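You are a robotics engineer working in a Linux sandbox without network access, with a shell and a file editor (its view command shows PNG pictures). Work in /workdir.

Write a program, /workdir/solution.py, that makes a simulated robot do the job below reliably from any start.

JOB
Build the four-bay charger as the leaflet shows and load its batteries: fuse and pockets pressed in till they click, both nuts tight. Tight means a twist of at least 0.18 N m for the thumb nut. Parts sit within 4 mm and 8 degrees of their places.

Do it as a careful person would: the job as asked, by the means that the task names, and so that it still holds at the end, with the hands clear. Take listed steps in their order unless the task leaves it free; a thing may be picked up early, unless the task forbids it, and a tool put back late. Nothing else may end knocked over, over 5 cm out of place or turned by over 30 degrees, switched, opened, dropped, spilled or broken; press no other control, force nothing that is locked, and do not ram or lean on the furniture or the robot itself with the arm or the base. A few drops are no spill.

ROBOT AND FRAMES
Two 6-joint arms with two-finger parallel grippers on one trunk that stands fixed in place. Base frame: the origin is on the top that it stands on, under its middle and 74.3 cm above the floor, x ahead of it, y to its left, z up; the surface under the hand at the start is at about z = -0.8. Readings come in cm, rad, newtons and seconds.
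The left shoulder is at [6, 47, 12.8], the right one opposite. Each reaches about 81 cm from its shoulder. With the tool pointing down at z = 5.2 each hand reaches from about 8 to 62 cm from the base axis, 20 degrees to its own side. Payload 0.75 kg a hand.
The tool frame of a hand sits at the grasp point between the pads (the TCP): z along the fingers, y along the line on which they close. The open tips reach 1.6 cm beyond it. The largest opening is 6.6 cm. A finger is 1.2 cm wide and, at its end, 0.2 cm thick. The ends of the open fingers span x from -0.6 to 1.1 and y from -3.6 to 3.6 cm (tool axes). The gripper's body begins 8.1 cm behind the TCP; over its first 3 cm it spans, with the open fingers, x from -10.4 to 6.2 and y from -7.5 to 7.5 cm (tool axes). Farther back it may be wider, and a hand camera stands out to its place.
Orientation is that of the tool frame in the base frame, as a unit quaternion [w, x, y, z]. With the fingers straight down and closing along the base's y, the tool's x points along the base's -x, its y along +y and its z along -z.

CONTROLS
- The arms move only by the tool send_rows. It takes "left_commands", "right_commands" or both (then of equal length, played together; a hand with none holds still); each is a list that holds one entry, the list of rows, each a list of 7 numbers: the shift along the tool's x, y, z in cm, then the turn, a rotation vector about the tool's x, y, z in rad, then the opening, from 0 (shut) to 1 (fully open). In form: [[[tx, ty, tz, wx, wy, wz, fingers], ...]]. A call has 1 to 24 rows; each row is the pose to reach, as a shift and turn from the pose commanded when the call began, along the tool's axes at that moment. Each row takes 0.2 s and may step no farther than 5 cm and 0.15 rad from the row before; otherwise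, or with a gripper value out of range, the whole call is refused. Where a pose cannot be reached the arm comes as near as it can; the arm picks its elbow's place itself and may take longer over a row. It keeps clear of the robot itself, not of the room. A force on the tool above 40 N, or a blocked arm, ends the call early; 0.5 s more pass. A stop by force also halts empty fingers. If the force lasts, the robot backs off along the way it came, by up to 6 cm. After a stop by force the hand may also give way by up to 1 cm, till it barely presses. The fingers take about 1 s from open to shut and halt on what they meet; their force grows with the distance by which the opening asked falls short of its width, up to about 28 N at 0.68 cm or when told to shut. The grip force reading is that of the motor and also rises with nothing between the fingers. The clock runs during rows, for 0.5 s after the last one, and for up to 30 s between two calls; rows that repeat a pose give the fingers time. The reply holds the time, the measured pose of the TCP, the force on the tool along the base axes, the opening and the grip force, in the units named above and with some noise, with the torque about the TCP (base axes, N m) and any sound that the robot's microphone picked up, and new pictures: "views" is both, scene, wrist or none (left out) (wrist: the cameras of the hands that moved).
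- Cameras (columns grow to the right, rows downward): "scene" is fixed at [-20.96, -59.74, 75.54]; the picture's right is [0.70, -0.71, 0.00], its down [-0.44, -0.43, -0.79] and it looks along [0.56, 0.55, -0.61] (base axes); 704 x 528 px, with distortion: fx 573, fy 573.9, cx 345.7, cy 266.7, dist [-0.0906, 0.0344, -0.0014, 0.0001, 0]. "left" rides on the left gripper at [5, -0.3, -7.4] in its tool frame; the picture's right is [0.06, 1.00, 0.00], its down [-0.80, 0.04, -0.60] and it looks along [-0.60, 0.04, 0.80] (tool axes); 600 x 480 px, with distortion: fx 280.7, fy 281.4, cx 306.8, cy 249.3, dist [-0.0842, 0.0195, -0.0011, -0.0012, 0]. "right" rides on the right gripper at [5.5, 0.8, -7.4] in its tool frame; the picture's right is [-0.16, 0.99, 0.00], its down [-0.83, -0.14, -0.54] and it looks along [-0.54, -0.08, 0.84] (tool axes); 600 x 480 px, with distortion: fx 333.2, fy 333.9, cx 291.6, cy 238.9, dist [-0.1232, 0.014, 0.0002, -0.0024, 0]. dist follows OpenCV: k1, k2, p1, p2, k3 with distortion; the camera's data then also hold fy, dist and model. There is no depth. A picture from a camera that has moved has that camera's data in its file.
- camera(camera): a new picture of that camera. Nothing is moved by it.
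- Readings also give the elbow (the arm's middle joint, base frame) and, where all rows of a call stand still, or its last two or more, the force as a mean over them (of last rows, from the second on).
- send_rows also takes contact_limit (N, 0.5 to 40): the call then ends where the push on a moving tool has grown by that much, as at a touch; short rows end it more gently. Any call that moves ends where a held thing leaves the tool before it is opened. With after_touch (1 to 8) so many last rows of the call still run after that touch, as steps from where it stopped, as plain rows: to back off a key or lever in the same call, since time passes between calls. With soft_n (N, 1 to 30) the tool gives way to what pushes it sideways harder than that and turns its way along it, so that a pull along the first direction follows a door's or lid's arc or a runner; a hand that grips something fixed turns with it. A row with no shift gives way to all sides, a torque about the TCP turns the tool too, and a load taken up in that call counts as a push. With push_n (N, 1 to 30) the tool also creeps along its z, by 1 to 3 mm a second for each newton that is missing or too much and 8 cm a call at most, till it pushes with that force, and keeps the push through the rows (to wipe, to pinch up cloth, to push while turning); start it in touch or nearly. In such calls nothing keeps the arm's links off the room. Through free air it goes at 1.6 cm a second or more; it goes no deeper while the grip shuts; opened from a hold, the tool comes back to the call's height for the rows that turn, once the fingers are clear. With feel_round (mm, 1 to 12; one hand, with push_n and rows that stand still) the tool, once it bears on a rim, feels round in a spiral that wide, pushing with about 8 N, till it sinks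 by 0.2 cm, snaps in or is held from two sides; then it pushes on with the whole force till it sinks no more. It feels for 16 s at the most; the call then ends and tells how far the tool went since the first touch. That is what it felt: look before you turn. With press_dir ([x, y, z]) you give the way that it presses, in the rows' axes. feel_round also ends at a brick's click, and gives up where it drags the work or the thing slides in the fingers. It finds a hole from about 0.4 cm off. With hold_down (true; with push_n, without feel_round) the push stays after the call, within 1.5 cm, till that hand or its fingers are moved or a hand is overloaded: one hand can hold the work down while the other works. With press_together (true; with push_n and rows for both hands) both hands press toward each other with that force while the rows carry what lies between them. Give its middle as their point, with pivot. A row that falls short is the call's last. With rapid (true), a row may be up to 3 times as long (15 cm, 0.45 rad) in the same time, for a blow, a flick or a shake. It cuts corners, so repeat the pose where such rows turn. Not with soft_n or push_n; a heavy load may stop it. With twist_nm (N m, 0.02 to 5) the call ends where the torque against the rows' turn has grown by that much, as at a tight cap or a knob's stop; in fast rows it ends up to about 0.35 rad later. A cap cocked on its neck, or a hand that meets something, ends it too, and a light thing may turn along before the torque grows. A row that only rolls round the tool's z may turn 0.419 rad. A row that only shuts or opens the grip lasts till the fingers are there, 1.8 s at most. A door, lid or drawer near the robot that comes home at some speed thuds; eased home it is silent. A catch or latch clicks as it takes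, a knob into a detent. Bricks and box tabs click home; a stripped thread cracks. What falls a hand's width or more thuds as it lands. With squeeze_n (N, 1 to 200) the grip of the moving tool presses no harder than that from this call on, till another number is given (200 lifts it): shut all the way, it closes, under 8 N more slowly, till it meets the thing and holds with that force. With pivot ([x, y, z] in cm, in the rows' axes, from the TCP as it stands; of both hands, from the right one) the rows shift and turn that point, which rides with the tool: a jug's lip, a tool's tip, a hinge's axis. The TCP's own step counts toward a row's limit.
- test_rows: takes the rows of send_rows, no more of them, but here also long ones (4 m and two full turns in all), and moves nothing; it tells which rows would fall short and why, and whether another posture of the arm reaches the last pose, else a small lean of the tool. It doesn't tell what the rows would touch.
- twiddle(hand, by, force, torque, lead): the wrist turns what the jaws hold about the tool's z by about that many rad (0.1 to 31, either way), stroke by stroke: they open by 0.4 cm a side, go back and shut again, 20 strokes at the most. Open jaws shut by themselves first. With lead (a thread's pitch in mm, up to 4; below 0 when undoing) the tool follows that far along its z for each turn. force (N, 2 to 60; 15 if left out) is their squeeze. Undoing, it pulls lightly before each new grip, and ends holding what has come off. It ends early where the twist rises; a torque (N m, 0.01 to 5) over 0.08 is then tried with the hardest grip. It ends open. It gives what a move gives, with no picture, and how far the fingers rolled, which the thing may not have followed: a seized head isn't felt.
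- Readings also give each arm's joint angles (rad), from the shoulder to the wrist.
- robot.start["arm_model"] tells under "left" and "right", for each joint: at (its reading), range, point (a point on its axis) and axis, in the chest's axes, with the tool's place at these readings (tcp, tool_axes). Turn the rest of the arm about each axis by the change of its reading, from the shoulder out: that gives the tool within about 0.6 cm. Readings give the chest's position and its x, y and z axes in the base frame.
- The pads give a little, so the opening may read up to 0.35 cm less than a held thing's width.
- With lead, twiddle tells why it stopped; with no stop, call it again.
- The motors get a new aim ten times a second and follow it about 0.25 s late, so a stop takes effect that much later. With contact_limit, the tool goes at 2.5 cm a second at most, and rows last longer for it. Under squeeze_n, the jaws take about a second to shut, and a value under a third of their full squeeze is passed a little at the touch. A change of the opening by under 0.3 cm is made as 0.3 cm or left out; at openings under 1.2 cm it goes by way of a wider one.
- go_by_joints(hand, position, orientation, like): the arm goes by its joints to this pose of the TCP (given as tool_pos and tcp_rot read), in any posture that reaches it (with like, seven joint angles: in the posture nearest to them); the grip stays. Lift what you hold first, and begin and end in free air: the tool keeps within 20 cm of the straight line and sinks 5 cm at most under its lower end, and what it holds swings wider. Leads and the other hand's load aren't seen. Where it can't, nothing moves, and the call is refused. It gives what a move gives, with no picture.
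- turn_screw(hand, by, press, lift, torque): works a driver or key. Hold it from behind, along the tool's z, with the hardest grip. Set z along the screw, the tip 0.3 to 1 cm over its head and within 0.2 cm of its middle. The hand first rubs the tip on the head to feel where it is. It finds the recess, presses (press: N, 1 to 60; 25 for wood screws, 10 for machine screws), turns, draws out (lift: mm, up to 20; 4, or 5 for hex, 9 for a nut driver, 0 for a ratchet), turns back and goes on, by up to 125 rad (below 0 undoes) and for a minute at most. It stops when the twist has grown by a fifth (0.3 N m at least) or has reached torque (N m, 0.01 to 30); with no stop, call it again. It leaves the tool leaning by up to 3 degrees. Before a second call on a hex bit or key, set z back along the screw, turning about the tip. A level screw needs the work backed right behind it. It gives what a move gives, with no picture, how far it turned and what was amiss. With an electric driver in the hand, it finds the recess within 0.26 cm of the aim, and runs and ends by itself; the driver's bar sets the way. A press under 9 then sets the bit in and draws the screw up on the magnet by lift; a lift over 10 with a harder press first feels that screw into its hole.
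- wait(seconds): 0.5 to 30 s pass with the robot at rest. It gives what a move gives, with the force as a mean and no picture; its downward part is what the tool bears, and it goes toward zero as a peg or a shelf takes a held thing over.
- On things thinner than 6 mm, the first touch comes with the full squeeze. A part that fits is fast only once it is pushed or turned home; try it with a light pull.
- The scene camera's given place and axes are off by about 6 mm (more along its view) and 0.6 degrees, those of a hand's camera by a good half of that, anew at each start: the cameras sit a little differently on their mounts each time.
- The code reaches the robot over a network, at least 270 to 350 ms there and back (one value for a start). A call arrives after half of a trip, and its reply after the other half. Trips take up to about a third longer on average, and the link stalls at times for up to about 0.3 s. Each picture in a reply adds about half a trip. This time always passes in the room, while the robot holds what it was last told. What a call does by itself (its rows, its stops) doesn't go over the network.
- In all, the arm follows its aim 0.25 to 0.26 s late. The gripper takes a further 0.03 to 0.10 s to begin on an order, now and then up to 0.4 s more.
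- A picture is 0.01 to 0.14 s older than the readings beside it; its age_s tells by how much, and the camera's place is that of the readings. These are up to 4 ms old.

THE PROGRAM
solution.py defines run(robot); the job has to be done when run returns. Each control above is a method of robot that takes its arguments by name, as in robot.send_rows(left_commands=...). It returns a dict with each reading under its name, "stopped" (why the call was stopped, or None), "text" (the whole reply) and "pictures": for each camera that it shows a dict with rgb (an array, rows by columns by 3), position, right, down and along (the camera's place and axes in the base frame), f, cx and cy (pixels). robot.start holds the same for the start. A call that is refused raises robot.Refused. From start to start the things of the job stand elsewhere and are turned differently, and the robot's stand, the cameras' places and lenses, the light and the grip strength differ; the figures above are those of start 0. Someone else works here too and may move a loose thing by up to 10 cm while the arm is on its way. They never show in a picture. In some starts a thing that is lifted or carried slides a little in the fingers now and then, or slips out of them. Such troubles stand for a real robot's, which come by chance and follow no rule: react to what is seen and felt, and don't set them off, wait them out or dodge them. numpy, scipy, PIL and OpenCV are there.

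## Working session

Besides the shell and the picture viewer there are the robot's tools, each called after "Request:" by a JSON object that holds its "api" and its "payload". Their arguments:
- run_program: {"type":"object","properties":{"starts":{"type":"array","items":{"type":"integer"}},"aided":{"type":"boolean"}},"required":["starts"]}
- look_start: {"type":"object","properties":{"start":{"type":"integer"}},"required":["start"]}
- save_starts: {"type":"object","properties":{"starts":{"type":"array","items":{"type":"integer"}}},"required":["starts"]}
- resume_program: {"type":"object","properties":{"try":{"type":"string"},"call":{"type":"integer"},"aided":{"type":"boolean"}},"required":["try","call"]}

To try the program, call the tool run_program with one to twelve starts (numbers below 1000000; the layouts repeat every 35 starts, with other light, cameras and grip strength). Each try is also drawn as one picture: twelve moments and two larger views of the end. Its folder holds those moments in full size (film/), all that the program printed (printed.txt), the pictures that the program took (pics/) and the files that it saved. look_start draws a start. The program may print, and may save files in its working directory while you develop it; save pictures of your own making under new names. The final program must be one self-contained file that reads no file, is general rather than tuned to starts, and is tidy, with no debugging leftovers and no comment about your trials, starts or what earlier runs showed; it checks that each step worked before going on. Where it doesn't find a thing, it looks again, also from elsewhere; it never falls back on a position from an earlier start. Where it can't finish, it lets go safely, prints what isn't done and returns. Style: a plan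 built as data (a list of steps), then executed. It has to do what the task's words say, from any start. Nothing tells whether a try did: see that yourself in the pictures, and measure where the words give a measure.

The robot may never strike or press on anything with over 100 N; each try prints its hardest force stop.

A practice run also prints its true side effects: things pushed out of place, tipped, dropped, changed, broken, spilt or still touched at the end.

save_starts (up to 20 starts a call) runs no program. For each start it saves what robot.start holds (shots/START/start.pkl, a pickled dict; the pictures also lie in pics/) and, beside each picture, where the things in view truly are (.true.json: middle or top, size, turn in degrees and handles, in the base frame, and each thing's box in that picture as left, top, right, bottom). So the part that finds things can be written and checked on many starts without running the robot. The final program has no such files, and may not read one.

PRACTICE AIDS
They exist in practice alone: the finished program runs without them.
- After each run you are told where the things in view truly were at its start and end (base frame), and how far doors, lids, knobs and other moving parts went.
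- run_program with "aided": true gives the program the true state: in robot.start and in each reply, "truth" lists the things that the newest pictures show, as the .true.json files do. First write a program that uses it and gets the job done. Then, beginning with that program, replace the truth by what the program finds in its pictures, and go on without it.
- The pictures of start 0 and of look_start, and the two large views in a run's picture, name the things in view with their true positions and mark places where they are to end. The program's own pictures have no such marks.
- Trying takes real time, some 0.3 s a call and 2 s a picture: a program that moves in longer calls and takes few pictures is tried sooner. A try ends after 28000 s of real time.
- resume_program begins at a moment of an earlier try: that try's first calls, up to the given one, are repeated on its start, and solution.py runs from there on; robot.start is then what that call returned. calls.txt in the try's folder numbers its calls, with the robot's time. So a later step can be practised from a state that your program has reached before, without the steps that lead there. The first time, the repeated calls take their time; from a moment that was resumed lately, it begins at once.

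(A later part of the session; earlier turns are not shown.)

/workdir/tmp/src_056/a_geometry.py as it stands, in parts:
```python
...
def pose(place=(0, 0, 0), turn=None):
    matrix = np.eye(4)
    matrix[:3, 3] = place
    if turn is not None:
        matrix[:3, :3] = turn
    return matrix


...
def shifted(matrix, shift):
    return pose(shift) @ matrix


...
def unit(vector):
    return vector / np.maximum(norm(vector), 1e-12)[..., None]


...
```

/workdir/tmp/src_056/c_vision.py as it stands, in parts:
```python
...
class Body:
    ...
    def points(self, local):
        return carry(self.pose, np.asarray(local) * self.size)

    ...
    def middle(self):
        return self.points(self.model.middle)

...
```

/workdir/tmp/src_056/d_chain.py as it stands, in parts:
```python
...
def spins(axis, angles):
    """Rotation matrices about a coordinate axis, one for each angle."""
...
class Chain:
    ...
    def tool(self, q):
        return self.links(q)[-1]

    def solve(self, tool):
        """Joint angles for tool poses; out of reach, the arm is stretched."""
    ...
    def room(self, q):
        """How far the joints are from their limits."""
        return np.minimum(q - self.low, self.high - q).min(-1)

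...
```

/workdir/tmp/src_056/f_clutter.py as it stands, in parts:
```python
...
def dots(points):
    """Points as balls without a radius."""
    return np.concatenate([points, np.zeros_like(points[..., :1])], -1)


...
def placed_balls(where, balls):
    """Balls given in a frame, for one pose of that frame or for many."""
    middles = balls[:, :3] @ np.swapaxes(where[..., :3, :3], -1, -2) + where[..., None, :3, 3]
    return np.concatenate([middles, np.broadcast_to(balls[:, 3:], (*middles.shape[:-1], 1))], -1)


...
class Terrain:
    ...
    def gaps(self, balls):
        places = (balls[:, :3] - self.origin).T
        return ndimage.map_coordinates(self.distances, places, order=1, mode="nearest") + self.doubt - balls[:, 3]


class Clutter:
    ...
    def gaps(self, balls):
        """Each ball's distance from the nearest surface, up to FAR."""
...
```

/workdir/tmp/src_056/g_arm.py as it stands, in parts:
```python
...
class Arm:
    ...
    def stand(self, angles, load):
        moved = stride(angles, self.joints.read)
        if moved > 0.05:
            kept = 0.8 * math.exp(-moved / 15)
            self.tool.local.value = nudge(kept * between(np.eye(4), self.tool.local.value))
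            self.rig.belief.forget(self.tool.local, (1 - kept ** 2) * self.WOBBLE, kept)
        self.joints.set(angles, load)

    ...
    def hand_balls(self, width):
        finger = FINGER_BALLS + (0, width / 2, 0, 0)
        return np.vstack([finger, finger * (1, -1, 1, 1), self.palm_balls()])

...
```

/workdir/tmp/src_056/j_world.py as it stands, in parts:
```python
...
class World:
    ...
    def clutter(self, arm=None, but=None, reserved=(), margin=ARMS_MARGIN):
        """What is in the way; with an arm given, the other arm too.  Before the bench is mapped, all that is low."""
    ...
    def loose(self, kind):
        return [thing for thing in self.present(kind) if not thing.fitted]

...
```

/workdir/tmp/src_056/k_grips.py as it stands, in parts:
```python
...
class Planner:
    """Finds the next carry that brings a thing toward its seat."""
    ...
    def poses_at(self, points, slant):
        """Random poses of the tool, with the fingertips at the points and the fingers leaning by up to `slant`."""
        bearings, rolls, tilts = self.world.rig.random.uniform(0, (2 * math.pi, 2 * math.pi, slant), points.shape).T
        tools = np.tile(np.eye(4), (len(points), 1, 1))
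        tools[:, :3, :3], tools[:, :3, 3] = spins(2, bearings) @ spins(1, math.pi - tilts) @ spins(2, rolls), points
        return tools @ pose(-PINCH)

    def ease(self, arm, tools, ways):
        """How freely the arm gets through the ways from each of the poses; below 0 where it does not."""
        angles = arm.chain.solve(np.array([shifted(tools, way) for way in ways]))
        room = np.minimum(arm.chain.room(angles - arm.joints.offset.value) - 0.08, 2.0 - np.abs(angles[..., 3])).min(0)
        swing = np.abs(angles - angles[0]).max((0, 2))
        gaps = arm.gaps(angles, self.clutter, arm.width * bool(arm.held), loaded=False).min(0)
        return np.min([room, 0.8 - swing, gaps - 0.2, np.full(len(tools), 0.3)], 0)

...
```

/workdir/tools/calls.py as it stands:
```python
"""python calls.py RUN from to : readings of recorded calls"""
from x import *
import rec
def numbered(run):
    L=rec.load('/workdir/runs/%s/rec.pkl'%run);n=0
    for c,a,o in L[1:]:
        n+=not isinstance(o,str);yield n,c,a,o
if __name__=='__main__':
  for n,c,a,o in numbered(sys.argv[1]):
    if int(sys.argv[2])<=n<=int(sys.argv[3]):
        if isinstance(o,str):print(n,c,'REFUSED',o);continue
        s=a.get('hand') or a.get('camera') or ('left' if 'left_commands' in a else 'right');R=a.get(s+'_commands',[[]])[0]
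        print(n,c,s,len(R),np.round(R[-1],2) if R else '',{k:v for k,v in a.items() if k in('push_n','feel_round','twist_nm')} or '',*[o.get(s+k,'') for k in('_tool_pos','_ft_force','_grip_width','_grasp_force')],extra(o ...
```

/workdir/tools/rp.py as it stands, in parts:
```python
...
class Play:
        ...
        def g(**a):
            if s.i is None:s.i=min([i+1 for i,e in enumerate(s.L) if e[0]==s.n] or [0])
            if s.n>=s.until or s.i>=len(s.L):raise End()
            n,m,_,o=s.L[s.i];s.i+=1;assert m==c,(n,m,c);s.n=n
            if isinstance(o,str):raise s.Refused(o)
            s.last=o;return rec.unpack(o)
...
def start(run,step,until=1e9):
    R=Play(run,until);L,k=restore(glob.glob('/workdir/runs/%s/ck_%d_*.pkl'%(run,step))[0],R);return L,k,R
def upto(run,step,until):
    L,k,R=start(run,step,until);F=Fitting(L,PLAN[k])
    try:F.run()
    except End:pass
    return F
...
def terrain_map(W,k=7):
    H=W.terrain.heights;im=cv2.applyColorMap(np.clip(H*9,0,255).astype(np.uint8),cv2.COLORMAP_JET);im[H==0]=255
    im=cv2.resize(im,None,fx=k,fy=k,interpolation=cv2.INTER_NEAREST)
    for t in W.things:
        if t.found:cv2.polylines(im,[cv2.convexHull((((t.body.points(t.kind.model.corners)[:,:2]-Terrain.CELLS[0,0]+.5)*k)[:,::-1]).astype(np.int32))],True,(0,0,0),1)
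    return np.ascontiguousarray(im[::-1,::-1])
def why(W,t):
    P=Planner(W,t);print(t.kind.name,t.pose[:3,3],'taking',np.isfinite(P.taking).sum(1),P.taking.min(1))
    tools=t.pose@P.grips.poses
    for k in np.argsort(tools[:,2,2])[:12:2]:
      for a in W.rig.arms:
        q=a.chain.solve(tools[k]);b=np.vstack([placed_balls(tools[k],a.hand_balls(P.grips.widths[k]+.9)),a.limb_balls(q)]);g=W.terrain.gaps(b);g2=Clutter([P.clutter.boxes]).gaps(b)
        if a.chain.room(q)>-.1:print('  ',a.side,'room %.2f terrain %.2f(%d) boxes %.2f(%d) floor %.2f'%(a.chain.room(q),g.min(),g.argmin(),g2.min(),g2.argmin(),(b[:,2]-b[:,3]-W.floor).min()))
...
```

View /workdir/tmp/a.png

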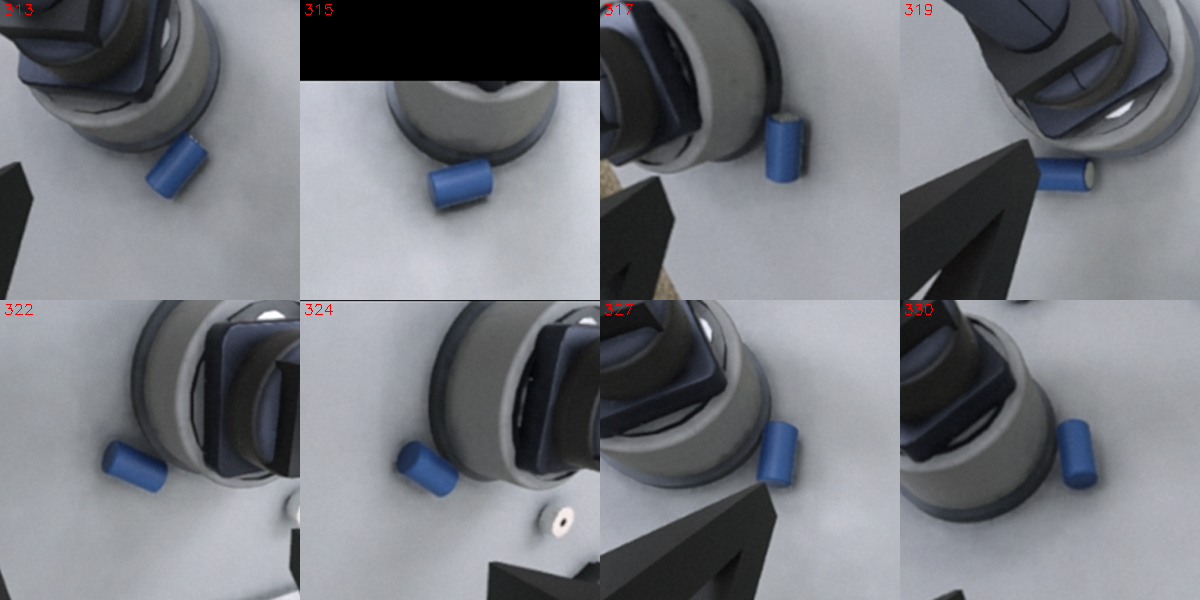

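```bash
cd /workdir; cat src/g_arm.py src/f_clutter.py; ls runs/056_start64 | head -30
```

```text
# --------------------------------------------------------------------------
# Moving an arm
# --------------------------------------------------------------------------

class Trouble(Exception):
    """Something did not go as planned."""


class Refusal(Trouble):
    """The robot did not take a call."""


FAULTS = (Trouble, ArithmeticError, LookupError, ValueError)    # the last three come from searches that find nothing
LEVERS = np.array([50, 50, 35, 22, 22, 12])         # cm that the hand goes for a radian of each joint
HOME = np.array([0.0, -0.5, 1.8, 0.0, 1.5, 0.0])    # the arm drawn in
PINCH = np.array([0.28, 0.0, 1.35])                 # the point between the fingertips, in the tool's frame


def stride(first, second):
    """About how far (cm) the hand goes between two sets of joint angles."""
    return norm((second - first) * LEVERS)


def fingers_at(tool, width):
    return [Body(model, tool @ pose(side * width / 2 * Y)) for side, model in FINGERS.items()]


@dataclass(eq=False)
class View:
    """A hand camera's picture and how its arm stood."""
    picture: Picture
    arm: "Arm"
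    angles: np.ndarray
    width: float
    load: float

    def __post_init__(self):
        self.picture.white = table_colour(self) if self.pose[2, 3] > 20 and not self.load else self.arm.white
        self.arm.white = 0.8 * self.arm.white + 0.2 * self.picture.white
        other = self.arm.rig.other(self.arm)
        self.other_fingers = fingers_at(other.tool.pose, other.width)

    def window(self):
        return Window(self.arm, self.fingers)

    @property
    def pose(self):
        joints = self.arm.joints
        return joints.chain.tool(joints.true_for(self.angles, self.load)) @ self.arm.camera.local.value

    @property
    def fingers(self):
        return self.arm.fingers_seen(self.width)


class Arm:
    GIVE = np.array([0.0, 2.8, 2.6, 9.0, 6.0, 0.0]) * 1e-3    # rad by which a motor yields to 1 N m
    LEAD = np.array([2.4, 3.0, 7.3, 2.5, 3.3, 3.0]) * 1e-3    # rad by which an aim must lead to beat friction
    DRAG = np.array([0.0, 1.6, 0.0, 0.0, 0.0, 0.0]) * 1e-3    # and how much more for each N m borne
    SHAKE = np.array([8, 0, 20, 12, 12, 12]) * 1e-3           # rad of a shake that frees all joints but the shoulder
    WOBBLE = spread(0.04, 0.08)                               # what the model of the arm leaves unexplained
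    BERTH = 2.0                                               # cm kept from everything on the way
    TOUCH = 12                                                # N upward on the tool, which friction does not mimic

    def __init__(self, rig, side):
        start, belief = rig.robot.start, rig.belief
        self.rig, self.side = rig, side
        self.chain = Chain(start["arm_model"][side], np.array(start["chest position"]))
        self.joints = Joints(belief, self.chain)
        self.tool = Frame(belief, self.joints, np.eye(4), self.WOBBLE)
        self.held = None
        self.read(start)
        self.lens = Picture(start["pictures"][side])
        self.white = self.lens.white
        self.mount = inverse(self.chain.tool(self.joints.read)) @ self.lens.read_pose
        self.camera = Frame(belief, self.tool, self.mount, spread((0.35, 0.35, 0.7), 0.4))
        self.opening = self.width
        self.guess_aim()

    # ---- readings

    def stand(self, angles, load):
        moved = stride(angles, self.joints.read)
        if moved > 0.05:
            kept = 0.8 * math.exp(-moved / 15)
            self.tool.local.value = nudge(kept * between(np.eye(4), self.tool.local.value))
            self.rig.belief.forget(self.tool.local, (1 - kept ** 2) * self.WOBBLE, kept)
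        self.joints.set(angles, load)

    def refined(self, angles, point, place):
        """The joint angles nearest to the given ones at which a point of the tool is at the place read."""
        return angles + np.linalg.pinv(self.shifts(angles, point)) @ (place - carry(self.chain.tool(angles), point))

    def read(self, reply):
        angles = np.array(reply[f"{self.side}_joint angles"])[Chain.MOVING] * self.chain.signs
        load = self.held.kind.mass if self.held else 0.0
        self.stand(self.refined(angles, 0 * X, reply[f"{self.side}_tool_pos"]), load)
        self.width = reply[f"{self.side}_grip_width"]
        self.borne = reply[f"{self.side}_ft_force"][2] > self.TOUCH
        self.twist = -np.array(reply[f"{self.side}_wrist_torque"]) @ self.tool.pose[:3, 2]

    def guess_aim(self):
        """After a call that stopped or steered by itself, the motors' aim is only known roughly."""
        self.lead, self.trim, self.aim_age = np.zeros(6), np.zeros(6), math.inf
        self.aim = self.aim_for(self.joints.true)

    @property
    def aim_known(self):
        """Rows count from the last aim, so small errors add up from call to call."""
        return self.aim_age < 12

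    def aim_for(self, true):
        """The joint angles to ask for, so that the arm comes to rest at `true`."""
        return self.joints.reading_for(true) - self.GIVE * self.chain.torques(true, self.joints.load) + self.trim

    @property
    def friction(self):
        return self.LEAD + self.DRAG * np.abs(self.joints.torques)

    def angles_for(self, tool):
        return self.chain.solve(tool @ inverse(self.tool.local.value))

    # ---- shape

    def fingers_seen(self, width):
        """The fingers, in the camera's frame."""
        return fingers_at(inverse(self.camera.local.value), width)

    def palm_balls(self):
        return np.vstack([PALM_BALLS, [*carry(self.mount, -Z), 1.9]])

    def hand_balls(self, width):
        finger = FINGER_BALLS + (0, width / 2, 0, 0)
        return np.vstack([finger, finger * (1, -1, 1, 1), self.palm_balls()])

    def limb_balls(self, angles):
        """Balls along the upper arm (4), the forearm (7) and the wrist (2)."""
        elbow, wrist, _, _, tool = self.chain.links(angles)
        shoulder = np.broadcast_to(self.chain.shoulder, elbow.shape)
        middles = np.concatenate([np.linspace(shoulder, elbow, 7, axis=-2)[..., 3:, :],
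                                  np.linspace(elbow, wrist, 9, axis=-2)[..., 1:, :],
                                  (wrist + 4.5 * tool[..., :3, 2])[..., None, :]], -2)
        radii = np.array([5.0] * 4 + [3.0] * 3 + [3.8] * 6)[:, None]
        return np.concatenate([middles, np.broadcast_to(radii, (*middles.shape[:-1], 1))], -1)

    def load_balls(self):
        """Points on what the hand holds, in the tool's frame."""
        if not self.held:
            return np.zeros((0, 4))
        return dots(carry(self.held.frame.local.value, self.held.kind.shell * self.rig.belief.size))

    def balls(self, angles):
        return np.vstack([placed_balls(self.chain.tool(angles), self.hand_balls(self.width)), self.limb_balls(angles)])

    def gaps(self, angles, clutter, width=None, loaded=True):
        """For each set of joint angles, the arm's distance from the clutter and from itself."""
        hand = self.hand_balls(max(self.width, self.opening) if width is None else width)
        moved = placed_balls(self.chain.tool(angles), np.vstack([hand, self.load_balls()]) if loaded else hand)
        limbs = self.limb_balls(angles)
        own = ball_gaps(moved[..., 2 * len(FINGER_BALLS):len(hand), :], limbs[..., :10, :])
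        return np.minimum(clutter.gaps(np.concatenate([moved, limbs], -2)).min(-1), own)

    # ---- motion

    def play(self, aims, **options):
        """Sends joint angles as rows; returns the last reply."""
        for first in range(0, len(aims), 24):
            some, origin = aims[first:first + 24], self.chain.tool(self.aim)
            fingers = float(np.clip(self.opening / FULL_OPENING, 0, 1))
            rows = [[*between(origin, tool).tolist(), fingers] for tool in self.chain.tool(np.array(some))]
            reply = self.rig.call("send_rows", **{f"{self.side}_commands": [rows]}, **options)
            self.aim_age += 1
            for aim in some:
                self.aim, self.lead = aim, np.clip(self.lead + aim - self.aim, -self.friction, self.friction)
            if "out of reach" in reply["text"]:
                self.guess_aim()
                raise Trouble(f"the {self.side} arm does not get there")
            if reply["stopped"] or "push_n" in options:
                self.guess_aim()
                break
        return reply

    def may_reach(self, tool):
        """Asks the robot, which keeps its hands off its own body, whether it would take a pose."""
        origin, goal = self.chain.tool(self.aim), self.chain.tool(self.aim_for(self.angles_for(tool)))
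        rows = [[*between(origin, shifted(goal, height * Z)).tolist(), 0.8] for height in (12, -0.4)]
        text = self.rig.call("test_rows", **{f"{self.side}_commands": [rows]})["text"]
        return "the other arm" in text or not re.search(r"no clear posture|\(row 2: the arm would meet", text)

    def rows_along(self, corners, pace):
        """Joint angles, one set for a row, from the present aim through the corners."""
        aims = [self.aim]
        for corner in corners:
            tools = self.chain.tool(np.linspace(aims[-1], corner, 9))
            steps = 8 * np.array([between(first, second) for first, second in zip(tools, tools[1:])])
            count = int(max(norm(steps[:, :3]).max() / pace, norm(steps[:, 3:]).max() / 0.135)) + 1
            aims += list(np.linspace(aims[-1], corner, count + 1)[1:]) + [corner]
        return aims[1:-1]

    def renew_aim(self):
        """Tells the arm a whole pose again, so that its aim is known."""
        self.guess_aim()
        tool = self.chain.tool(self.aim)
        like = np.insert(self.aim * self.chain.signs, 2, 0.0)
        try:
            reply = self.rig.call("go_by_joints", hand=self.side, position=tool[:3, 3].tolist(), like=like.tolist(),
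                                  orientation=np.roll(Rotation.from_matrix(tool[:3, :3]).as_quat(), 1).tolist())
            self.aim_age = math.inf if reply["stopped"] else 0
        except Refusal:
            pass

    def route(self, goal, clutter):
        """Corners of a clear way to the goal, from a roadmap whose edges are checked when needed."""
        ends, random = np.array([self.joints.true, goal]), self.rig.random
        allowed = self.gaps(ends, clutter) - 0.15

        def clear(angles):
            needed = np.minimum(self.BERTH, (allowed + 0.08 * stride(angles[:, None], ends)).min(1))
            return self.gaps(angles, clutter) >= needed

        def passable(first, second):
            line = np.linspace(first, second, int(stride(first, second) / 1.5) + 3)
            return clear(line[1::4]).all() and clear(line).all()

        if passable(*ends):
            return [goal]
        for count, scatter in ((40, 1.0), (100, 6.0), (200, 14.0)):
            shares = np.clip(random.uniform(-0.4, 1.4, (count, 1)), 0, 1)
            tools = self.chain.tool(ends[0] + shares * (ends[1] - ends[0]))
            lifts = random.uniform(0.05, 1, (count, 1))
            tools[:, :3, 3] += lifts * (22 * Z + scatter * random.normal(size=(count, 3)))
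            nodes = self.chain.solve(tools)
            nodes[::3, 3:] = (ends[0] + shares * (ends[1] - ends[0]))[::3, 3:]
            nodes[1::3, 3:5] += random.random((len(nodes[1::3]), 1)) * ((0, 1.3) - nodes[1::3, 3:5])
            nodes[::4, 1:3] += random.random((len(nodes[::4]), 1)) * (HOME[1:3] - nodes[::4, 1:3])
            nodes = np.clip(nodes, self.chain.low + 0.05, self.chain.high - 0.05)
            nodes = np.vstack([ends, nodes[clear(nodes)]])
            lengths, checked = stride(nodes[:, None], nodes) + 3, set()
            for _ in range(150):
                before = dijkstra(lengths, indices=1, return_predecessors=True)[1]
                if before[0] < 0:
                    break
                way = [0]
                while way[-1] != 1:
                    way.append(before[way[-1]])
                for edge in zip(way, way[1:]):
                    if edge not in checked and not passable(*nodes[list(edge)]):
                        lengths[edge] = lengths[edge[::-1]] = 0
                        lengths[[node for node in edge if node > 1]] *= 1.15
                        break
                    checked.add(edge)
                else:
                    return list(nodes[way[1:]])
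        raise Trouble(f"the {self.side} arm finds no clear way")

    def travel(self, goal, clutter):
        """Goes round the clutter to the given joint angles."""
        self.trim = np.zeros(6)
        for corner in self.route(goal, clutter):
            if not self.aim_known and self.gaps(self.joints.true, clutter) > 1.5:
                self.renew_aim()
            rows = self.rows_along([self.aim_for(corner)], 2.5 if self.held else 3.5)
            eased = rows[:-1] + [0.3 * ([self.aim] + rows)[-2] + 0.7 * rows[-1], rows[-1]]
            reply = self.play(eased)
            if reply["stopped"] or stride(self.joints.true, corner) > 5:
                self.guess_aim()
                raise Trouble(f"the {self.side} arm was held up on its way ({reply['stopped']})")

    def glide(self, tool, pace=1.0, **options):
        """Moves the tool straight to a pose, leading each joint by what its friction takes."""
        here = self.tool.pose
        step = between(here, tool)
        count = int(max(norm(step[:3]) / pace, norm(step[3:]) / 0.08)) + 1
        course = self.angles_for(np.array([here @ nudge(step * k / count) for k in range(count + 1)]))
        course = np.clip(np.unwrap(course, axis=0), self.chain.low - 0.02, self.chain.high + 0.02)
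        lead, aims = self.lead, []
        for before, angles in zip(course, course[1:]):
            lead = np.where(np.abs(angles - course[0]) > 1e-3, np.sign(angles - before) * self.friction, lead)
            aims.append(self.aim_for(angles) + lead)
        return self.play(self.rows_along(aims[:1], 4.0) + aims[1:], **options)

    def rise(self, clutter):
        """Goes up, or back along the fingers, as far as that is clear and within reach."""
        here = self.tool.pose
        ways = [unit(Z - lean * here[:3, 2]) * far for far in (6, 3) for lean in ((0, 1) if self.held else (9, 1, 0))]
        for way in ways if here[2, 3] < 20 else ():
            course = self.angles_for(np.array([shifted(here, way * share) for share in np.linspace(0, 1, 7)]))
            gaps = self.gaps(course, clutter, loaded=False)
            if self.chain.room(course).min() > 0 and gaps.min() > min(gaps[0] - 0.1, 0.5):
                self.glide(shifted(here, way), 0.7)
                return

    def shifts(self, angles, point):
        """How a point of the tool moves in the base frame with each joint: 3 x 6."""
        return self.chain.tool(angles)[:3, :3] @ (adjoint(pose(-point)) @ self.chain.jacobian(angles))[:3]

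    def poised(self, tool, point, height):
        """The joint angles from which the shoulder alone lowers the point by `height` and the tool into its pose."""
        angles = self.angles_for(tool)
        angles[1] += height / self.shifts(angles, point)[2, 1]
        return angles

    def astray(self, goal, point):
        """By how much (cm) the point would pass beside its goal if the shoulder alone went on."""
        shifts, miss = self.shifts(goal, point), goal - self.joints.true
        way = shifts @ miss
        twist = (self.chain.axes(goal)[1].T @ miss)[2]
        return math.hypot(norm(way - shifts[:, 1] * way[2] / shifts[2, 1]), 2 * twist)

    def settle(self, goal, point, tolerance):
        """Lets the joints swing out about the goal, where friction would hold them short of it."""
        for count in range(10):
            if self.borne or self.astray(goal, point) < tolerance * (1 + 0.1 * count):
                break
            aim = self.aim_for(goal)
            self.play([aim - share * self.SHAKE for share in (1, -0.8, 0.64, -0.5, 0.4, -0.3, 0.2, -0.1, 0)])
            self.trim += (goal - self.joints.true) * (self.SHAKE > 0) / (1.5 + 0.5 * count)

    def dip(self, point, depth, stir=0.0):
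        """Lowers the point by the shoulder alone, which keeps it in line; the wrist may stir it round meanwhile."""
        shifts = self.shifts(self.joints.true, point)
        shares = np.linspace(0, 1, 24 if stir else int(depth / 0.25) + 2)[:, None]
        aims = self.aim + (self.friction[1] - self.lead[1] - shares * depth / shifts[2, 1]) * np.eye(6)[1]
        if stir:
            swings = (stir / norm(shifts[:, 3:5].T) + self.LEAD[3:5]) * 2 * np.sqrt(shares * (1 - shares))
            aims[:, 3:5] += swings * np.cos(8 * math.pi * shares + (0, QUARTER))
        self.play(list(aims))

    def touch_down(self):
        """Goes down in small steps till something bears the tool."""
        heights = [math.inf, math.inf, self.tool.pose[2, 3]]
        while heights[-1] < heights[-3] - 0.4 and not self.borne:
            self.dip(PINCH, 0.4)
            heights.append(self.tool.pose[2, 3])

    def roll(self, turn, **options):
        """Turns the last joint alone."""
        shares = np.linspace(0, 1, int(abs(turn) / 0.25) + 2)[1:, None]
        return self.play(list(self.aim + shares * turn * np.eye(6)[5]), **options)

    def free_rolls(self, angles, clutter):
        """The ends of the widest range, up to half a turn, through which the last joint can turn there."""
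        rolled = np.tile(angles, (31, 1))
        rolled[:, 5] = np.linspace(self.chain.low[5] + 0.15, self.chain.high[5] - 0.15, len(rolled))
        gaps = clutter.gaps(placed_balls(self.chain.tool(rolled), self.palm_balls())).min(1)
        runs, _ = ndimage.label(gaps > gaps.max() - 1.5)
        first, last = rolled[runs == np.bincount(runs)[1:].argmax() + 1, 5][[0, -1]]
        spare = max(last - first - 3.0, 0) / 2
        return first + spare, last - spare

    def bear(self, force, aims, **options):
        """Creeps straight down till the tool presses with that force, then relaxes."""
        self.play(list(aims), push_n=force, press_dir=(-self.tool.pose[2, :3]).tolist(), **options)
        self.renew_aim()

    def feel_round(self, force):
        self.bear(force, [self.aim] * 6, feel_round=3)

    def push(self, force, way=0 * X):
        """Presses, and may go a way meanwhile.  The rows make up for the joints' give, which would shove sideways."""
        rises = self.shifts(self.joints.true, PINCH)[2]
        give = -self.GIVE * rises * force / 100
        braced = shifted(self.chain.tool(self.aim + give), -rises @ give * Z)
        parts = np.linspace(0, way, 2 + int(3 * norm(way)))
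        onward = self.chain.solve(np.array([shifted(braced, part) for part in parts]))
        self.bear(force, [*np.linspace(self.aim, onward[0], 5)[1:], *onward])

    def relax(self):
        """Aims at where the arm is, so that it presses on nothing."""
        self.play([self.aim_for(self.joints.true)])
        self.lead = np.zeros(6)

    def set_opening(self, opening):
        """Moves the fingers.  Their jolt frees the joints, which would creep on if they were still led."""
        if stride(0, self.lead) > 0.3:
            self.play([self.aim - self.lead])
        self.opening = opening
        self.play([self.aim] * 2)

    def look(self):
        picture = Picture(self.rig.call("camera", camera=self.side)["pictures"][self.side])
        self.stand(self.refined(self.joints.read, self.mount[:3, 3], picture.read_pose[:3, 3]), self.joints.load)
        return View(picture, self, self.joints.read, self.width, self.joints.load)


class Rig:
    """The robot's two arms and the filter that they share."""

    def __init__(self, robot):
        self.robot, self.belief, self.random = robot, Belief(), np.random.default_rng(0)
        self.arms, self.clicks = [Arm(self, side) for side in ("left", "right")], 0

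    def call(self, control, **arguments):
        try:
            reply = getattr(self.robot, control)(**arguments)
        except self.robot.Refused as refusal:
            raise Refusal(f"{control} was refused ({refusal})") from refusal
        self.clicks += bool(re.search(r"heard:.*(click|snap)", reply.get("text", "")))
        widths = [arm.width for arm in self.arms]
        for arm in self.arms:
            if f"{arm.side}_joint angles" in reply:
                arm.read(reply)
        if any(arm.held and arm.width < before - 0.3 for arm, before in zip(self.arms, widths)):
            for arm in self.arms:
                arm.guess_aim()
            raise Trouble("it slipped in the fingers")
        return reply

    @property
    def free_arms(self):
        return [arm for arm in self.arms if not arm.held]

    def other(self, arm):
        return self.arms[arm is self.arms[0]]


# --------------------------------------------------------------------------
# Keeping clear of things
# --------------------------------------------------------------------------

def boxes_at(where, middles, halves, rounding=0.0):
    """Rows of (middle, half sides, rounding, axes) for boxes given in the frame `where`."""
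    count = len(middles)
    return np.hstack([carry(where, middles), np.broadcast_to(halves, (count, 3)),
                      np.broadcast_to(rounding, count)[:, None], np.tile(where[:3, :3].ravel(), (count, 1))])


def upright_boxes(where, bulk):
    x, y, length, width, bottom, top = np.array(bulk, float).reshape(-1, 6).T
    return boxes_at(where, np.stack([x, y, (bottom + top) / 2], 1), np.stack([length, width, top - bottom], 1) / 2)


def grown(boxes, margin):
    return boxes + margin * np.eye(16)[6]


def dots(points):
    """Points as balls without a radius."""
    return np.concatenate([points, np.zeros_like(points[..., :1])], -1)


def ball_boxes(balls):
    return boxes_at(np.eye(4), balls[:, :3], 0.0, balls[:, 3])


def placed_balls(where, balls):
    """Balls given in a frame, for one pose of that frame or for many."""
    middles = balls[:, :3] @ np.swapaxes(where[..., :3, :3], -1, -2) + where[..., None, :3, 3]
    return np.concatenate([middles, np.broadcast_to(balls[:, 3:], (*middles.shape[:-1], 1))], -1)


def ball_gaps(first, second):
    """The least distance between two sets of balls."""
    one, other = first[..., :3], second[..., :3]
    squares = ((one ** 2).sum(-1)[..., :, None] + (other ** 2).sum(-1)[..., None, :]
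               - 2 * one @ np.swapaxes(other, -1, -2))
    return (np.sqrt(np.abs(squares)) - first[..., :, None, 3] - second[..., None, :, 3]).min((-1, -2))


class Terrain:
    """Things of unknown shape, as heights over a grid of 1 cm."""

    CELLS = np.stack(np.meshgrid(np.arange(-6.0, 73), np.arange(-80.0, 76), indexing="ij"), -1)
    TOP = 45       # what is this high counts as a wall
    doubt = 0.0    # cm by which it is taken to have been mapped too large

    def __init__(self, heights, floor):
        self.origin, self.heights = np.append(self.CELLS[0, 0], floor + 0.5), heights
        free = np.arange(self.TOP) >= heights[..., None]
        self.distances = np.where(free, ndimage.distance_transform_edt(free),
                                  1 - ndimage.distance_transform_edt(~free)).astype(np.float32)

    def without(self, boxes):
        """The terrain less what a thing that is now known takes up."""
        ground = np.concatenate([self.CELLS, np.full_like(self.CELLS, (self.origin[2], 0))], -1)
        return Terrain(self.heights * (Clutter([boxes]).gaps(ground) > 1.8), self.origin[2] - 0.5)

    def gaps(self, balls):
        places = (balls[:, :3] - self.origin).T
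        return ndimage.map_coordinates(self.distances, places, order=1, mode="nearest") + self.doubt - balls[:, 3]


class Clutter:
    """Rounded boxes and terrain over a level floor."""

    FAR = 3.0

    def __init__(self, boxes, floor=-99.0, terrain=None):
        self.boxes, self.floor, self.terrain = np.concatenate(boxes).astype(np.float32), floor, terrain
        self.axes = self.boxes[:, 7:].reshape(-1, 3, 3)
        reach = (np.abs(self.axes) @ self.boxes[:, 3:6, None])[..., 0] + self.boxes[:, 6:7] + self.FAR
        self.lows, self.highs = self.boxes[:, :3] - reach, self.boxes[:, :3] + reach

    def gaps(self, balls):
        """Each ball's distance from the nearest surface, up to FAR."""
        flat = balls.reshape(-1, 4).astype(np.float32)
        gaps = np.minimum(flat[:, 2] - flat[:, 3] - self.floor, self.FAR).astype(np.float32)
        if self.terrain:
            gaps = np.minimum(gaps, self.terrain.gaps(flat))
        for first in range(0, len(flat), 20000):
            points, radii = flat[first:first + 20000, :3], flat[first:first + 20000, 3:]
            near = np.ones((len(points), len(self.boxes)), bool)
            for axis in range(3):
                near &= points[:, axis, None] + radii > self.lows[:, axis]
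                near &= points[:, axis, None] - radii < self.highs[:, axis]
            ball, which = np.nonzero(near)
            boxes = self.boxes[which, :7]
            beyond = np.abs(np.einsum("ni,nij->nj", points[ball] - boxes[:, :3], self.axes[which])) - boxes[:, 3:6]
            distance = norm(np.maximum(beyond, 0)) + np.minimum(beyond.max(1), 0)
            np.minimum.at(gaps, first + ball, distance - boxes[:, 6] - radii[ball, 0])
        return gaps.reshape(balls.shape[:-1])


calls.txt
ck_0_94.pkl
ck_10_786.pkl
ck_11_915.pkl
ck_12_986.pkl
ck_13_1060.pkl
ck_14_1116.pkl
ck_15_1193.pkl
ck_16_1228.pkl
ck_17_1261.pkl
ck_18_1294.pkl
ck_19_1332.pkl
ck_1_123.pkl
ck_2_196.pkl
ck_3_225.pkl
ck_4_258.pkl
ck_5_292.pkl
ck_6_481.pkl
ck_7_513.pkl
ck_8_614.pkl
ck_9_651.pkl
ck_hunt_327.pkl
ck_hunt_344.pkl
ck_hunt_361.pkl
ck_hunt_376.pkl
ck_hunt_481.pkl
ck_hunt_600.pkl
film
film.png
log.txt
```

```bash
cd /workdir/tools; export OMP_NUM_THREADS=1; cat > /tmp/t.py <<'E'
from rp import *
import time
t=time.time()
F=upto('056_start64',5,327)
W=F.world;c=W.loose(CAPACITOR);print(c,time.time()-t)
import pickle
c=c[0]
why(W,c)
cv2.imwrite('/workdir/tmp/a.png',terrain_map(W))
R=W.rig.robot;W.rig.robot=None
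pickle.dump(W,open('/workdir/tmp/w64.pkl','wb'))
E
python3 - < /tmp/t.py; python3 calls.py 056_start64 327 329 | cut -c1-400; grep -n "test_rows" ../runs/056_start64/calls.txt | head -20 | cut -c1-200
```

```text
The capacitor: the right arm was held up on its way (None).
327 camera right 0       
328 send_rows right 9 [ 0.46  0.37 -6.3   0.01  0.    0.02  1.  ]  [5.17, -18.19, 20.47] [0.6, 0.7, -3.3] 6.6 0.0 
329 send_rows right 4 [-4.65 -4.92 -1.78 -0.03  0.03  0.31  1.  ]  [-0.56, -21.0, 18.31] [0.1, 0.5, 1.6] 6.6 0.2 
293:293 591.8 s test_rows
294:294 595.9 s test_rows
652:652 1396.8 s test_rows
1006:1006 2051.6 s test_rowsTraceback (most recent call last):
  File "<stdin>", line 4, in <module>
  File "/workdir/tools/rp.py", line 19, in upto
    try:F.run()
        ~~~~~^^
  File "/workdir/src/m_work.py", line 510, in run
    action()
    ~~~~~~^^
  File "/workdir/src/m_work.py", line 489, in recover
    if doubted or arm.width < self.EMPTY or not (self.sees_load([arm.look()])
                                                                 ~~~~~~~~^^
  File "/workdir/src/g_arm.py", line 382, in look
    picture = Picture(self.rig.call("camera", camera=self.side)["pictures"][self.side])
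                      ~~~~~~~~~~~~~^^^^^^^^^^^^^^^^^^^^^^^^^^^^
  File "/workdir/src/g_arm.py", line 396, in call
    reply = getattr(self.robot, control)(**arguments)
  File "/workdir/tools/rp.py", line 11, in g
    n,m,_,o=s.L[s.i];s.i+=1;assert m==c,(n,m,c);s.n=n
                                   ^^^^
AssertionError: (309, 'send_rows', 'camera')
```

```bash
cd /workdir/tools; export OMP_NUM_THREADS=1; cat ck.py; cat tr.py
```

```text
"""dev only: checkpoints of the program's state"""
from dev import *
import dev,io
from rec import Rec
def _consts():
    G=vars(dev);D={k:v for k,v in G.items() if isinstance(v,Kind)}
    D.update({'step%d'%i:s for i,s in enumerate(G.get('PLAN',[]))});return D
def save(obj,robot,tag):
    ids={id(v):k for k,v in _consts().items()};ids[id(robot)]='robot'
    class P(pickle.Pickler):
        def persistent_id(s,o):return ids.get(id(o))
    with open(f'ck_{tag}_{robot.n}.pkl','wb') as f:P(f).dump(obj)
def restore(path,robot):
    D=dict(_consts(),robot=robot)
    class U(pickle.Unpickler):
        def persistent_load(s,k):return D[k]
    if robot is not None:robot.n=int(path.split('_')[-1][:-4])
    return U(open(path,'rb')).load()
"""dev only: logging hooks and a driver with checkpoints"""
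from x import *
import dev,traceback
IMS=[];ROB=[None];LOG=open('log.txt','w')
def log(*a):print('%4d'%ROB[0].n,*a,file=LOG,flush=True)
SAID=['']
def say(*a):
    log('!!',*a)
    if isinstance(sys.exc_info()[1],FAULTS[1:]):traceback.print_exc(-3,LOG)
    if a!=SAID[0]:print(ROB[0].n,*a)
    SAID[0]=a
dev.print=say;Fitting.TRIES=24
def hook(cls,name,after=None,before=None):
    g=getattr(cls,name)
    def w(s,*a,**k):
        b=before(s,*a,**k) if before else None
        r=g(s,*a,**k)
        if after:after(s,r,b,*a,**k)
        return r
    setattr(cls,name,w)
LAST=[None];_fit=dev.fit
def fit2(*a,**k):LAST[:]=[_fit(*a,**k),a];return LAST[0]
MODELS={id(v.model):k for k,v in vars(dev).items() if isinstance(v,Kind)};MODELS.update({id(m):k for k,m in FINGERS.items()});SIG=open('sights.pkl','wb')
pb=lambda b:(MODELS[id(b.model)],b.pose,b.size)
dev.fit=fit2
NAMES={'chassis':'charger chassis','cover':'charger cover','card':'circuit card','fan':'cooling fan','nut':'thumb nut','pack':'training pack','pocket':'battery pocket'}
def truth(t):
    T=[x for x in ROB[0].last.get('truth',[])+(TR[:-60:-1] if isinstance(t,_T) else []) if x['name']==NAMES.get(t.kind.name,t.kind.name)]
    if not T:return ''
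    m=t.body.middle;x=min(T,key=lambda x:norm(m-x['centre']));return '' if norm(m-x['centre'])>6 else 'T%s t%d'%((10*(m-x['centre'])).round().astype(int),x.get('tilt',0))
def a_sight(s,r,b,view,t,*a):
    if not s.terrain:return
    F=LAST[0];log('   sight',view.arm.side[0],t.kind.name,'ok' if r else 'FAIL','%.2f n%d s%.1f'%(F.match,F.points,F.strain),f(between(b,t.frame.local.value)),truth(t))
    A=LAST[1];pickle.dump((ROB[0].n,view.k,pb(A[1]),A[2],[pb(x) for x in A[3]]),SIG);SIG.flush()
    cv2.imwrite('o_%04d_%s_%s.jpg'%(ROB[0].n,view.arm.side[0],t.kind.name[:4]),overlay(view.picture,[F.body],view.fingers,1,False))
TR=[];hook(Arm,'look',lambda s,r,b:(setattr(r,'k',ROB[0].k),TR.extend(ROB[0].last.get('truth',[]))))
hook(World,'sight',a_sight,lambda s,v,t,*a:t.frame.local.value)
hook(Arm,'read',lambda s,r,b,o:setattr(s,'force',np.array(o[s.side+'_ft_force'])))
def part(s):return '%s F%s w%.2f'%(f(between(s.target,s.thing.pose)),s.arm.force.round().astype(int),s.arm.width)
tl=lambda P:round(angle(P[:3,2],-Z)/DEG)
hook(Fitting,'choose',lambda s,r,b:log('CARRY',s.step.kind.name,s.arm.side,'final' if s.move.final else 'via %s'%s.move.target[:2,3].round(),'from',s.thing.pose[:2,3].round(),'tilt',tl(s.thing.pose@s.move.grip),tl(s.target@s.move.grip),'w%.2f cost %.1f'%(s.move.width,s.move.cost)))
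hook(Fitting,'grasp',lambda s,r,b:log('  grasp',f(between(s.thing.pose@s.move.grip,s.arm.tool.pose)),'w%.2f'%s.arm.width))
for n in('insert','lower','press','screw','check'):hook(Fitting,n,lambda s,r,b,n=n:log('  '+n,part(s)))
hook(Fitting,'release',None,lambda s,*a:log('  release',part(s)))
CUR=[None]
hook(Fitting,'choose',None,lambda s:CUR.__setitem__(0,s))
hook(World,'calibrate',lambda s,r,b,*a:s.terrain and log('  work seen in',len(r),truth(s.work)))
class _T:pass
def ft(x,s):t=_T();t.kind=x.kind;t.body=Body(x.kind.model,x.pose,s);return '%.2f %s %s %s'%(x.score,t.body.middle.round(),x.pose[2,:3].round(1),truth(t))
hook(World,'accept',lambda s,r,b,F,*a:s.terrain and log('  search',' | '.join(ft(x,s.belief.size) for x in sorted(F,key=lambda x:-x.score)[:2])))
def b_fallen(s,t,V,spots):save((s,t,V,spots.astype(np.float32),TR[-100:]),ROB[0],'hunt')
hook(World,'fallen',None,b_fallen)
hook(World,'study',lambda s,r,b,t,*a:log('  study',r,part(CUR[0]) if CUR[0] and CUR[0].thing is t and CUR[0].move else t.kind.name,truth(t)))
def cur():return part(CUR[0]) if CUR[0] and CUR[0].arm and CUR[0].arm.held else ''
hook(Arm,'dip',lambda s,r,b,p,d,*a:log('   dip %.2f'%d,*a,cur()))
hook(Arm,'settle',lambda s,r,b,g,p,t:log('   settle',ROB[0].n-b,'%.3f'%s.astray(g,p)),lambda s,*a:ROB[0].n)
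hook(Arm,'bear',lambda s,r,b,F,A,**k:log('   push',F,k,cur()))
for n in('lay_down','drag','insist'):hook(Fitting,n,None,lambda s,n=n:log('  '+n.upper()))
def a_call(s,r,b,c,**k):
    e=extra(r) if c not in('camera','test_rows') else ''
    if e:log('   >>',c,e)
hook(Rig,'call',a_call)
def begin(robot,ck=None):
    R=ROB[0]=Rec(robot)
    if ck:
        L,k=restore(glob.glob('/workdir/runs/'+ck+'_*.pkl')[0],R)
    else:
        L,k=Lookout(World(Rig(R))),0;L.survey();save((L,0),R,'0');log('size %.3f missing'%L.rig.belief.size,[t.kind.name for t in L.world.things if not t.found])
    return R,L,k
DROP=[0];RNG=np.random.default_rng();_play=Arm.play
def play2(s,aims,**k):
    if DROP[0] and s.held and sys._getframe(1).f_code.co_name=='travel' and RNG.random()<.75:
        DROP[0]=0;_play(s,aims[:RNG.integers(1,len(aims))]);log('DROP',s.held.kind.name,s.held.body.middle.round());s.set_opening(min(s.width+.6,6.6));s.set_opening(0)
    return _play(s,aims,**k)
Arm.play=play2
def rev(L):
    B=[t.pose.copy() for t in L.world.things];L.review()
    log('!! REVIEWED',[(t.kind.name,f(between(nearest_twin(t,b),t.pose)) if t.found else 'lost') for t,b in zip(L.world.things,B) if not t.found or norm(between(nearest_twin(t,b),t.pose)*(1,1,1,3,3,3))>.3])
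def drive(robot,ck=None,until=99,drops=0,rv=0):
    RV=RNG.integers(1,17) if RNG.random()<rv else -1
    t0=time.process_time();R,L,k=begin(robot,ck)
    for i in range(k,min(len(PLAN),until)):
        DROP[0]=RNG.random()<drops*(1.5 if i in(7,9,10) else 1 if i<=10 else .5) and i!=8
        if i==RV:rev(L)
        log('STEP',i);CUR[0]=Fitting(L,PLAN[i])
        try:CUR[0].run()
        except Trouble as e:
            print('REVIEW at step',i,e)
            try:tidy_up(L,CUR[0]);rev(L);CUR[0]=Fitting(L,PLAN[i]);CUR[0].TRIES=16;CUR[0].run()
            except FAULTS as e:
                print('GAVE UP at step',i,e)
                if i==8 or any(a.held for a in L.rig.arms):break
        except Exception:traceback.print_exc(-3,sys.stdout);break
        save((L,i+1),R,str(i+1))
    else:print('DONE')
    tidy_up(L,CUR[0])
    print('cpu %.0f'%(time.process_time()-t0))
def tn():return [(t['name'][-5:],t['foot_top_z'][0],t['yaw']) for t in ROB[0].camera(camera=CUR[0].arm.side).get('truth',[]) if t['name'] in('thumb nut','charger chassis') and t['centre'][2]>3] if NUTLOG else ''
NUTLOG=0
hook(Fitting,'tighten',lambda s,r,b,*a:log('  tighten %.2f'%r,b,tn()),lambda s,*a:tn())
hook(Arm,'roll',lambda s,r,b,t,**k:k and log('   roll %.1f'%t,'tw %.2f'%s.twist,s.force.round(),s.width,f(between(CUR[0].seat@CUR[0].move.grip,s.tool.pose)),tn()))
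```

```bash
cd /workdir/tools; export OMP_NUM_THREADS=1; cat > /tmp/t.py <<'E'
from rp import *
L,k,R=start('056_start64',6)
W=L.world;c=W.loose(CAPACITOR);print(c)
c=c[0];W.terrain.doubt=0.6
for a in W.rig.arms:print(a.side,a.joints.true,a.tool.pose[:3,3])
why(W,c)
cv2.imwrite('/workdir/tmp/a.png',terrain_map(W))
a=W.rig.arms[0];C=W.clutter(a);print(a.gaps(np.array([a.joints.true,HOME-0.1*np.eye(6)[0]]),C))
E
python3 - < /tmp/t.py; python3 calls.py 056_start64 425 436 | cut -c1-200
```

```text
[<dev.Thing object at 0x7f4c9a9f8310>]
left [ 2.08 -0.52  2.28 -0.44  2.01 -0.56] [ 8.65 58.04 21.62]
right [1.3  0.75 0.85 0.49 1.72 1.95] [10.44  4.96 12.33]
capacitor [ 3.49 -7.28 -0.63] taking [0 0] [inf inf]
   left room 0.45 terrain 27.49(65) boxes -5.09(61) floor 0.37
   right room 0.68 terrain 16.03(65) boxes -5.09(61) floor 0.37
   left room 0.44 terrain 25.95(61) boxes -2.96(64) floor 0.37
   right room 0.67 terrain 16.02(65) boxes -3.10(64) floor 0.37
   left room 0.45 terrain 27.49(65) boxes -5.09(61) floor 0.37
   right room 0.68 terrain 16.03(65) boxes -5.09(61) floor 0.37
   left room 0.44 terrain 25.95(61) boxes -2.96(64) floor 0.37
   right room 0.67 terrain 16.02(65) boxes -3.10(64) floor 0.37
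   left room 0.44 terrain 25.95(61) boxes -2.96(64) floor 0.37
   right room 0.67 terrain 16.02(65) boxes -3.10(64) floor 0.37
   left room 0.44 terrain 25.95(61) boxes -2.96(64) floor 0.37
   right room 0.67 terrain 16.02(65) boxes -3.10(64) floor 0.37
[2.76 3.  ]
425 send_rows left 20 [-18.88  10.59 -11.67  -1.06  -0.04   2.09   1.  ]  [33.59, 34.39, 23.42] [5.9, -3.8, 1.4] 6.55 0.0 
426 camera left 0       
427 send_rows left 6 [14.64  3.99  5.72  0.08  0.25  0.47  1.  ]  [27.43, 49.34, 22.16] [4.6, -0.9, 1.2] 6.55 0.1 
428 camera left 0       
429 send_rows left 24 [-12.88 -12.81  -9.02   1.39  -0.57  -2.29   1.  ]  [18.97, 31.62, 26.61] [1.2, -0.2, 1.9] 6.55 0.1 
430 camera left 0       
431 send_rows left 6 [ -4.73   1.61 -11.58   0.17  -0.25  -0.15   1.  ]  [17.21, 42.25, 32.79] [0.5, -1.0, -3.2] 6.55 0.1 
432 send_rows left 10 [-19.07   8.75   0.68   0.44   0.13  -0.9    1.  ]  [10.01, 59.02, 22.77] [-1.6, 0.6, 1.1] 6.55 0.0 
433 camera left 0       
434 send_rows right 9 [21.36 -6.78 -0.83 -0.11  0.59 -0.32  1.  ]  [12.19, -54.54, 25.41] [2.5, -1.2, 2.1] 6.6 0.0 
435 camera right 0       
436 send_rows right 8 [-16.04  -6.5    0.24  -0.44   0.18   0.66   1.  ]  [28.16, -53.03, 20.31] [-4.0, 2.0, -1.5] 6.6 0.0 
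```

View /workdir/tmp/a.png

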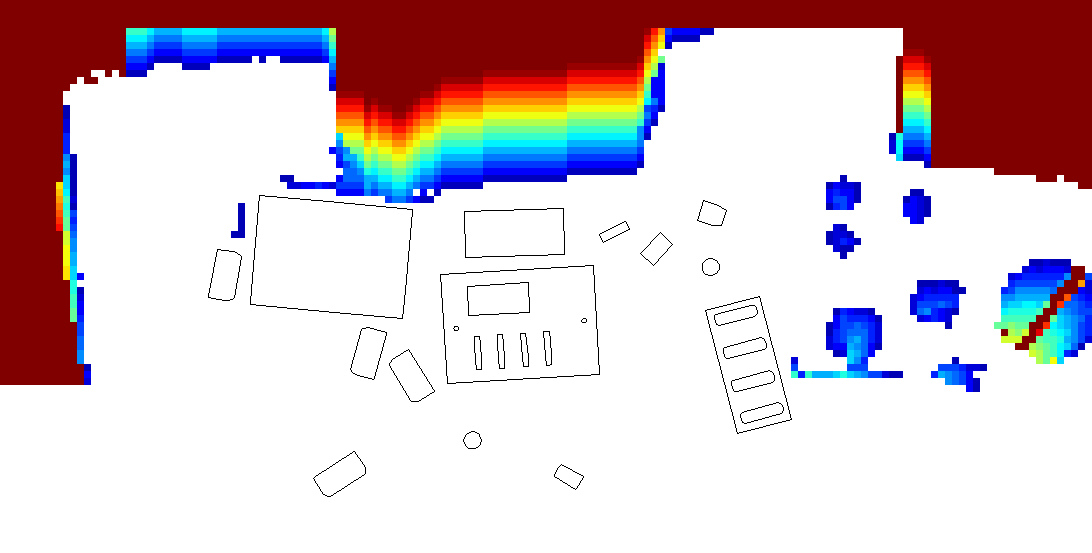

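```bash
cd /workdir/tools; export OMP_NUM_THREADS=1; cat > /tmp/t.py <<'E'
from rp import *
L,k,R=start('056_start64',6)
W=L.world;c=W.loose(CAPACITOR)[0];W.terrain.doubt=0.6
for a in W.rig.arms:a.stand(HOME,0)
print(c.body.middle,c.pose[:3,2],W.floor)
P=Planner(W,c)
body, ways = c.body, 4 * spins(2, np.arange(0, 360, 15) * DEG) @ X
shell = body.points(c.kind.shell)
gaps = P.beside.gaps(dots(shell + np.linspace(0 * ways, ways, 9)[:, :, None]))
clear = gaps.min((0, 2)) > min(gaps[0].min(), 0.2) - 0.3
print(gaps[0].min(),clear)
way = ways[np.argmax(gaps[-1].mean(1) + 9 * clear + 0.05 * ways @ unit(28 * X - body.middle))];print(way)
tools = P.poses_at(np.tile((*body.middle[:2], shell[:, 2].max() + 0.7), (600, 1)), 45 * DEG)
for a in P.arms:
    e=P.ease(a, tools, (BACK_OFF * Z, 0 * Z, way / 2, way));print(np.sort(e)[-5:])
    t=tools[e.argmax()];q=a.chain.solve(t);print(q,a.gaps(q,P.clutter,0,False), a.gaps(a.chain.solve(shifted(t,5*Z)),P.clutter,0,False))
tools=c.pose@P.grips.poses
ok=np.flatnonzero((tools[:,2,2]<-.3)&(P.grips.widths>3))
for k in ok[:20]:
    a=W.rig.arms[1];q=a.chain.solve(tools[k]);b=placed_balls(tools[k],a.hand_balls(P.grips.widths[k]+.9));g=P.clutter.gaps(b)
    print(tools[k,:3,2],'%.2f %.2f %d'%(a.chain.room(q),g.min(),g.argmin()))
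E
python3 - < /tmp/t.py; cat full.py
```

```text
[ 4.41 -5.71 -0.59] [0.51 0.86 0.02] -1.3109394136428654
-0.93523103 [ True  True  True  True False False False False False False False False False False False False  True  True  True  True  True  True  True  True]
[ 3.46 -2.    0.  ]
[-0.33 -0.31 -0.31 -0.3  -0.27]
[-1.36  0.76  1.21 -0.64  1.32 -1.67] -0.07118403911590576 1.1663305759429932
[-0.16 -0.15 -0.15 -0.14 -0.14]
[1.47 0.15 2.3  1.18 0.31 2.37] 0.060796111822128296 1.3602124452590942
[-0.74  0.45 -0.5 ] 0.67 -2.86 61
[-0.79  0.47 -0.38] 0.60 -4.90 61
[ 0.8  -0.46 -0.38] 0.17 -6.81 59
[ 0.75 -0.43 -0.5 ] 0.26 -6.32 59
[ 0.69 -0.39 -0.61] 0.34 -5.86 57
[ 0.61 -0.35 -0.71] 0.43 -6.13 57
[ 0.8  -0.46 -0.38] 0.17 -6.81 59
[ 0.53 -0.3  -0.79] 0.51 -5.26 57
[ 0.75 -0.43 -0.5 ] 0.26 -6.32 59
[ 0.44 -0.24 -0.87] 0.55 -4.77 64
[ 0.69 -0.39 -0.61] 0.34 -5.86 57
[ 0.34 -0.18 -0.92] 0.59 -4.70 64
[ 0.61 -0.35 -0.71] 0.43 -6.13 57
[ 0.23 -0.11 -0.97] 0.66 -4.22 64
[ 0.8  -0.46 -0.38] 0.17 -6.81 59
[ 0.53 -0.3  -0.79] 0.51 -5.26 57
[ 0.12 -0.05 -0.99] 0.76 -3.69 64
[ 0.75 -0.43 -0.5 ] 0.26 -6.32 59
[ 0.44 -0.24 -0.87] 0.55 -4.77 64
[ 0.01  0.02 -1.  ] 0.67 -3.10 64
"""python full.py RUN call.. : whole pictures of camera calls, half size"""
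from calls import *
want=[int(a) for a in sys.argv[2:]];ims=[]
for n,m,k,o in numbered(sys.argv[1]):
    if m=='camera' and n in want:
        im=cv2.resize(np.ascontiguousarray(rec.unpack(o)['pictures'][k['camera']]['rgb'][...,::-1]),(400,320),interpolation=cv2.INTER_AREA);cv2.putText(im,str(n),(3,14),0,.5,(0,0,255));ims.append(im)
ims+=[ims[0]*0]*(-len(ims)%4*(len(ims)>4));cv2.imwrite('/workdir/tmp/a.png',np.vstack([np.hstack(ims[i:i+4]) for i in range(0,len(ims),4)]))
```

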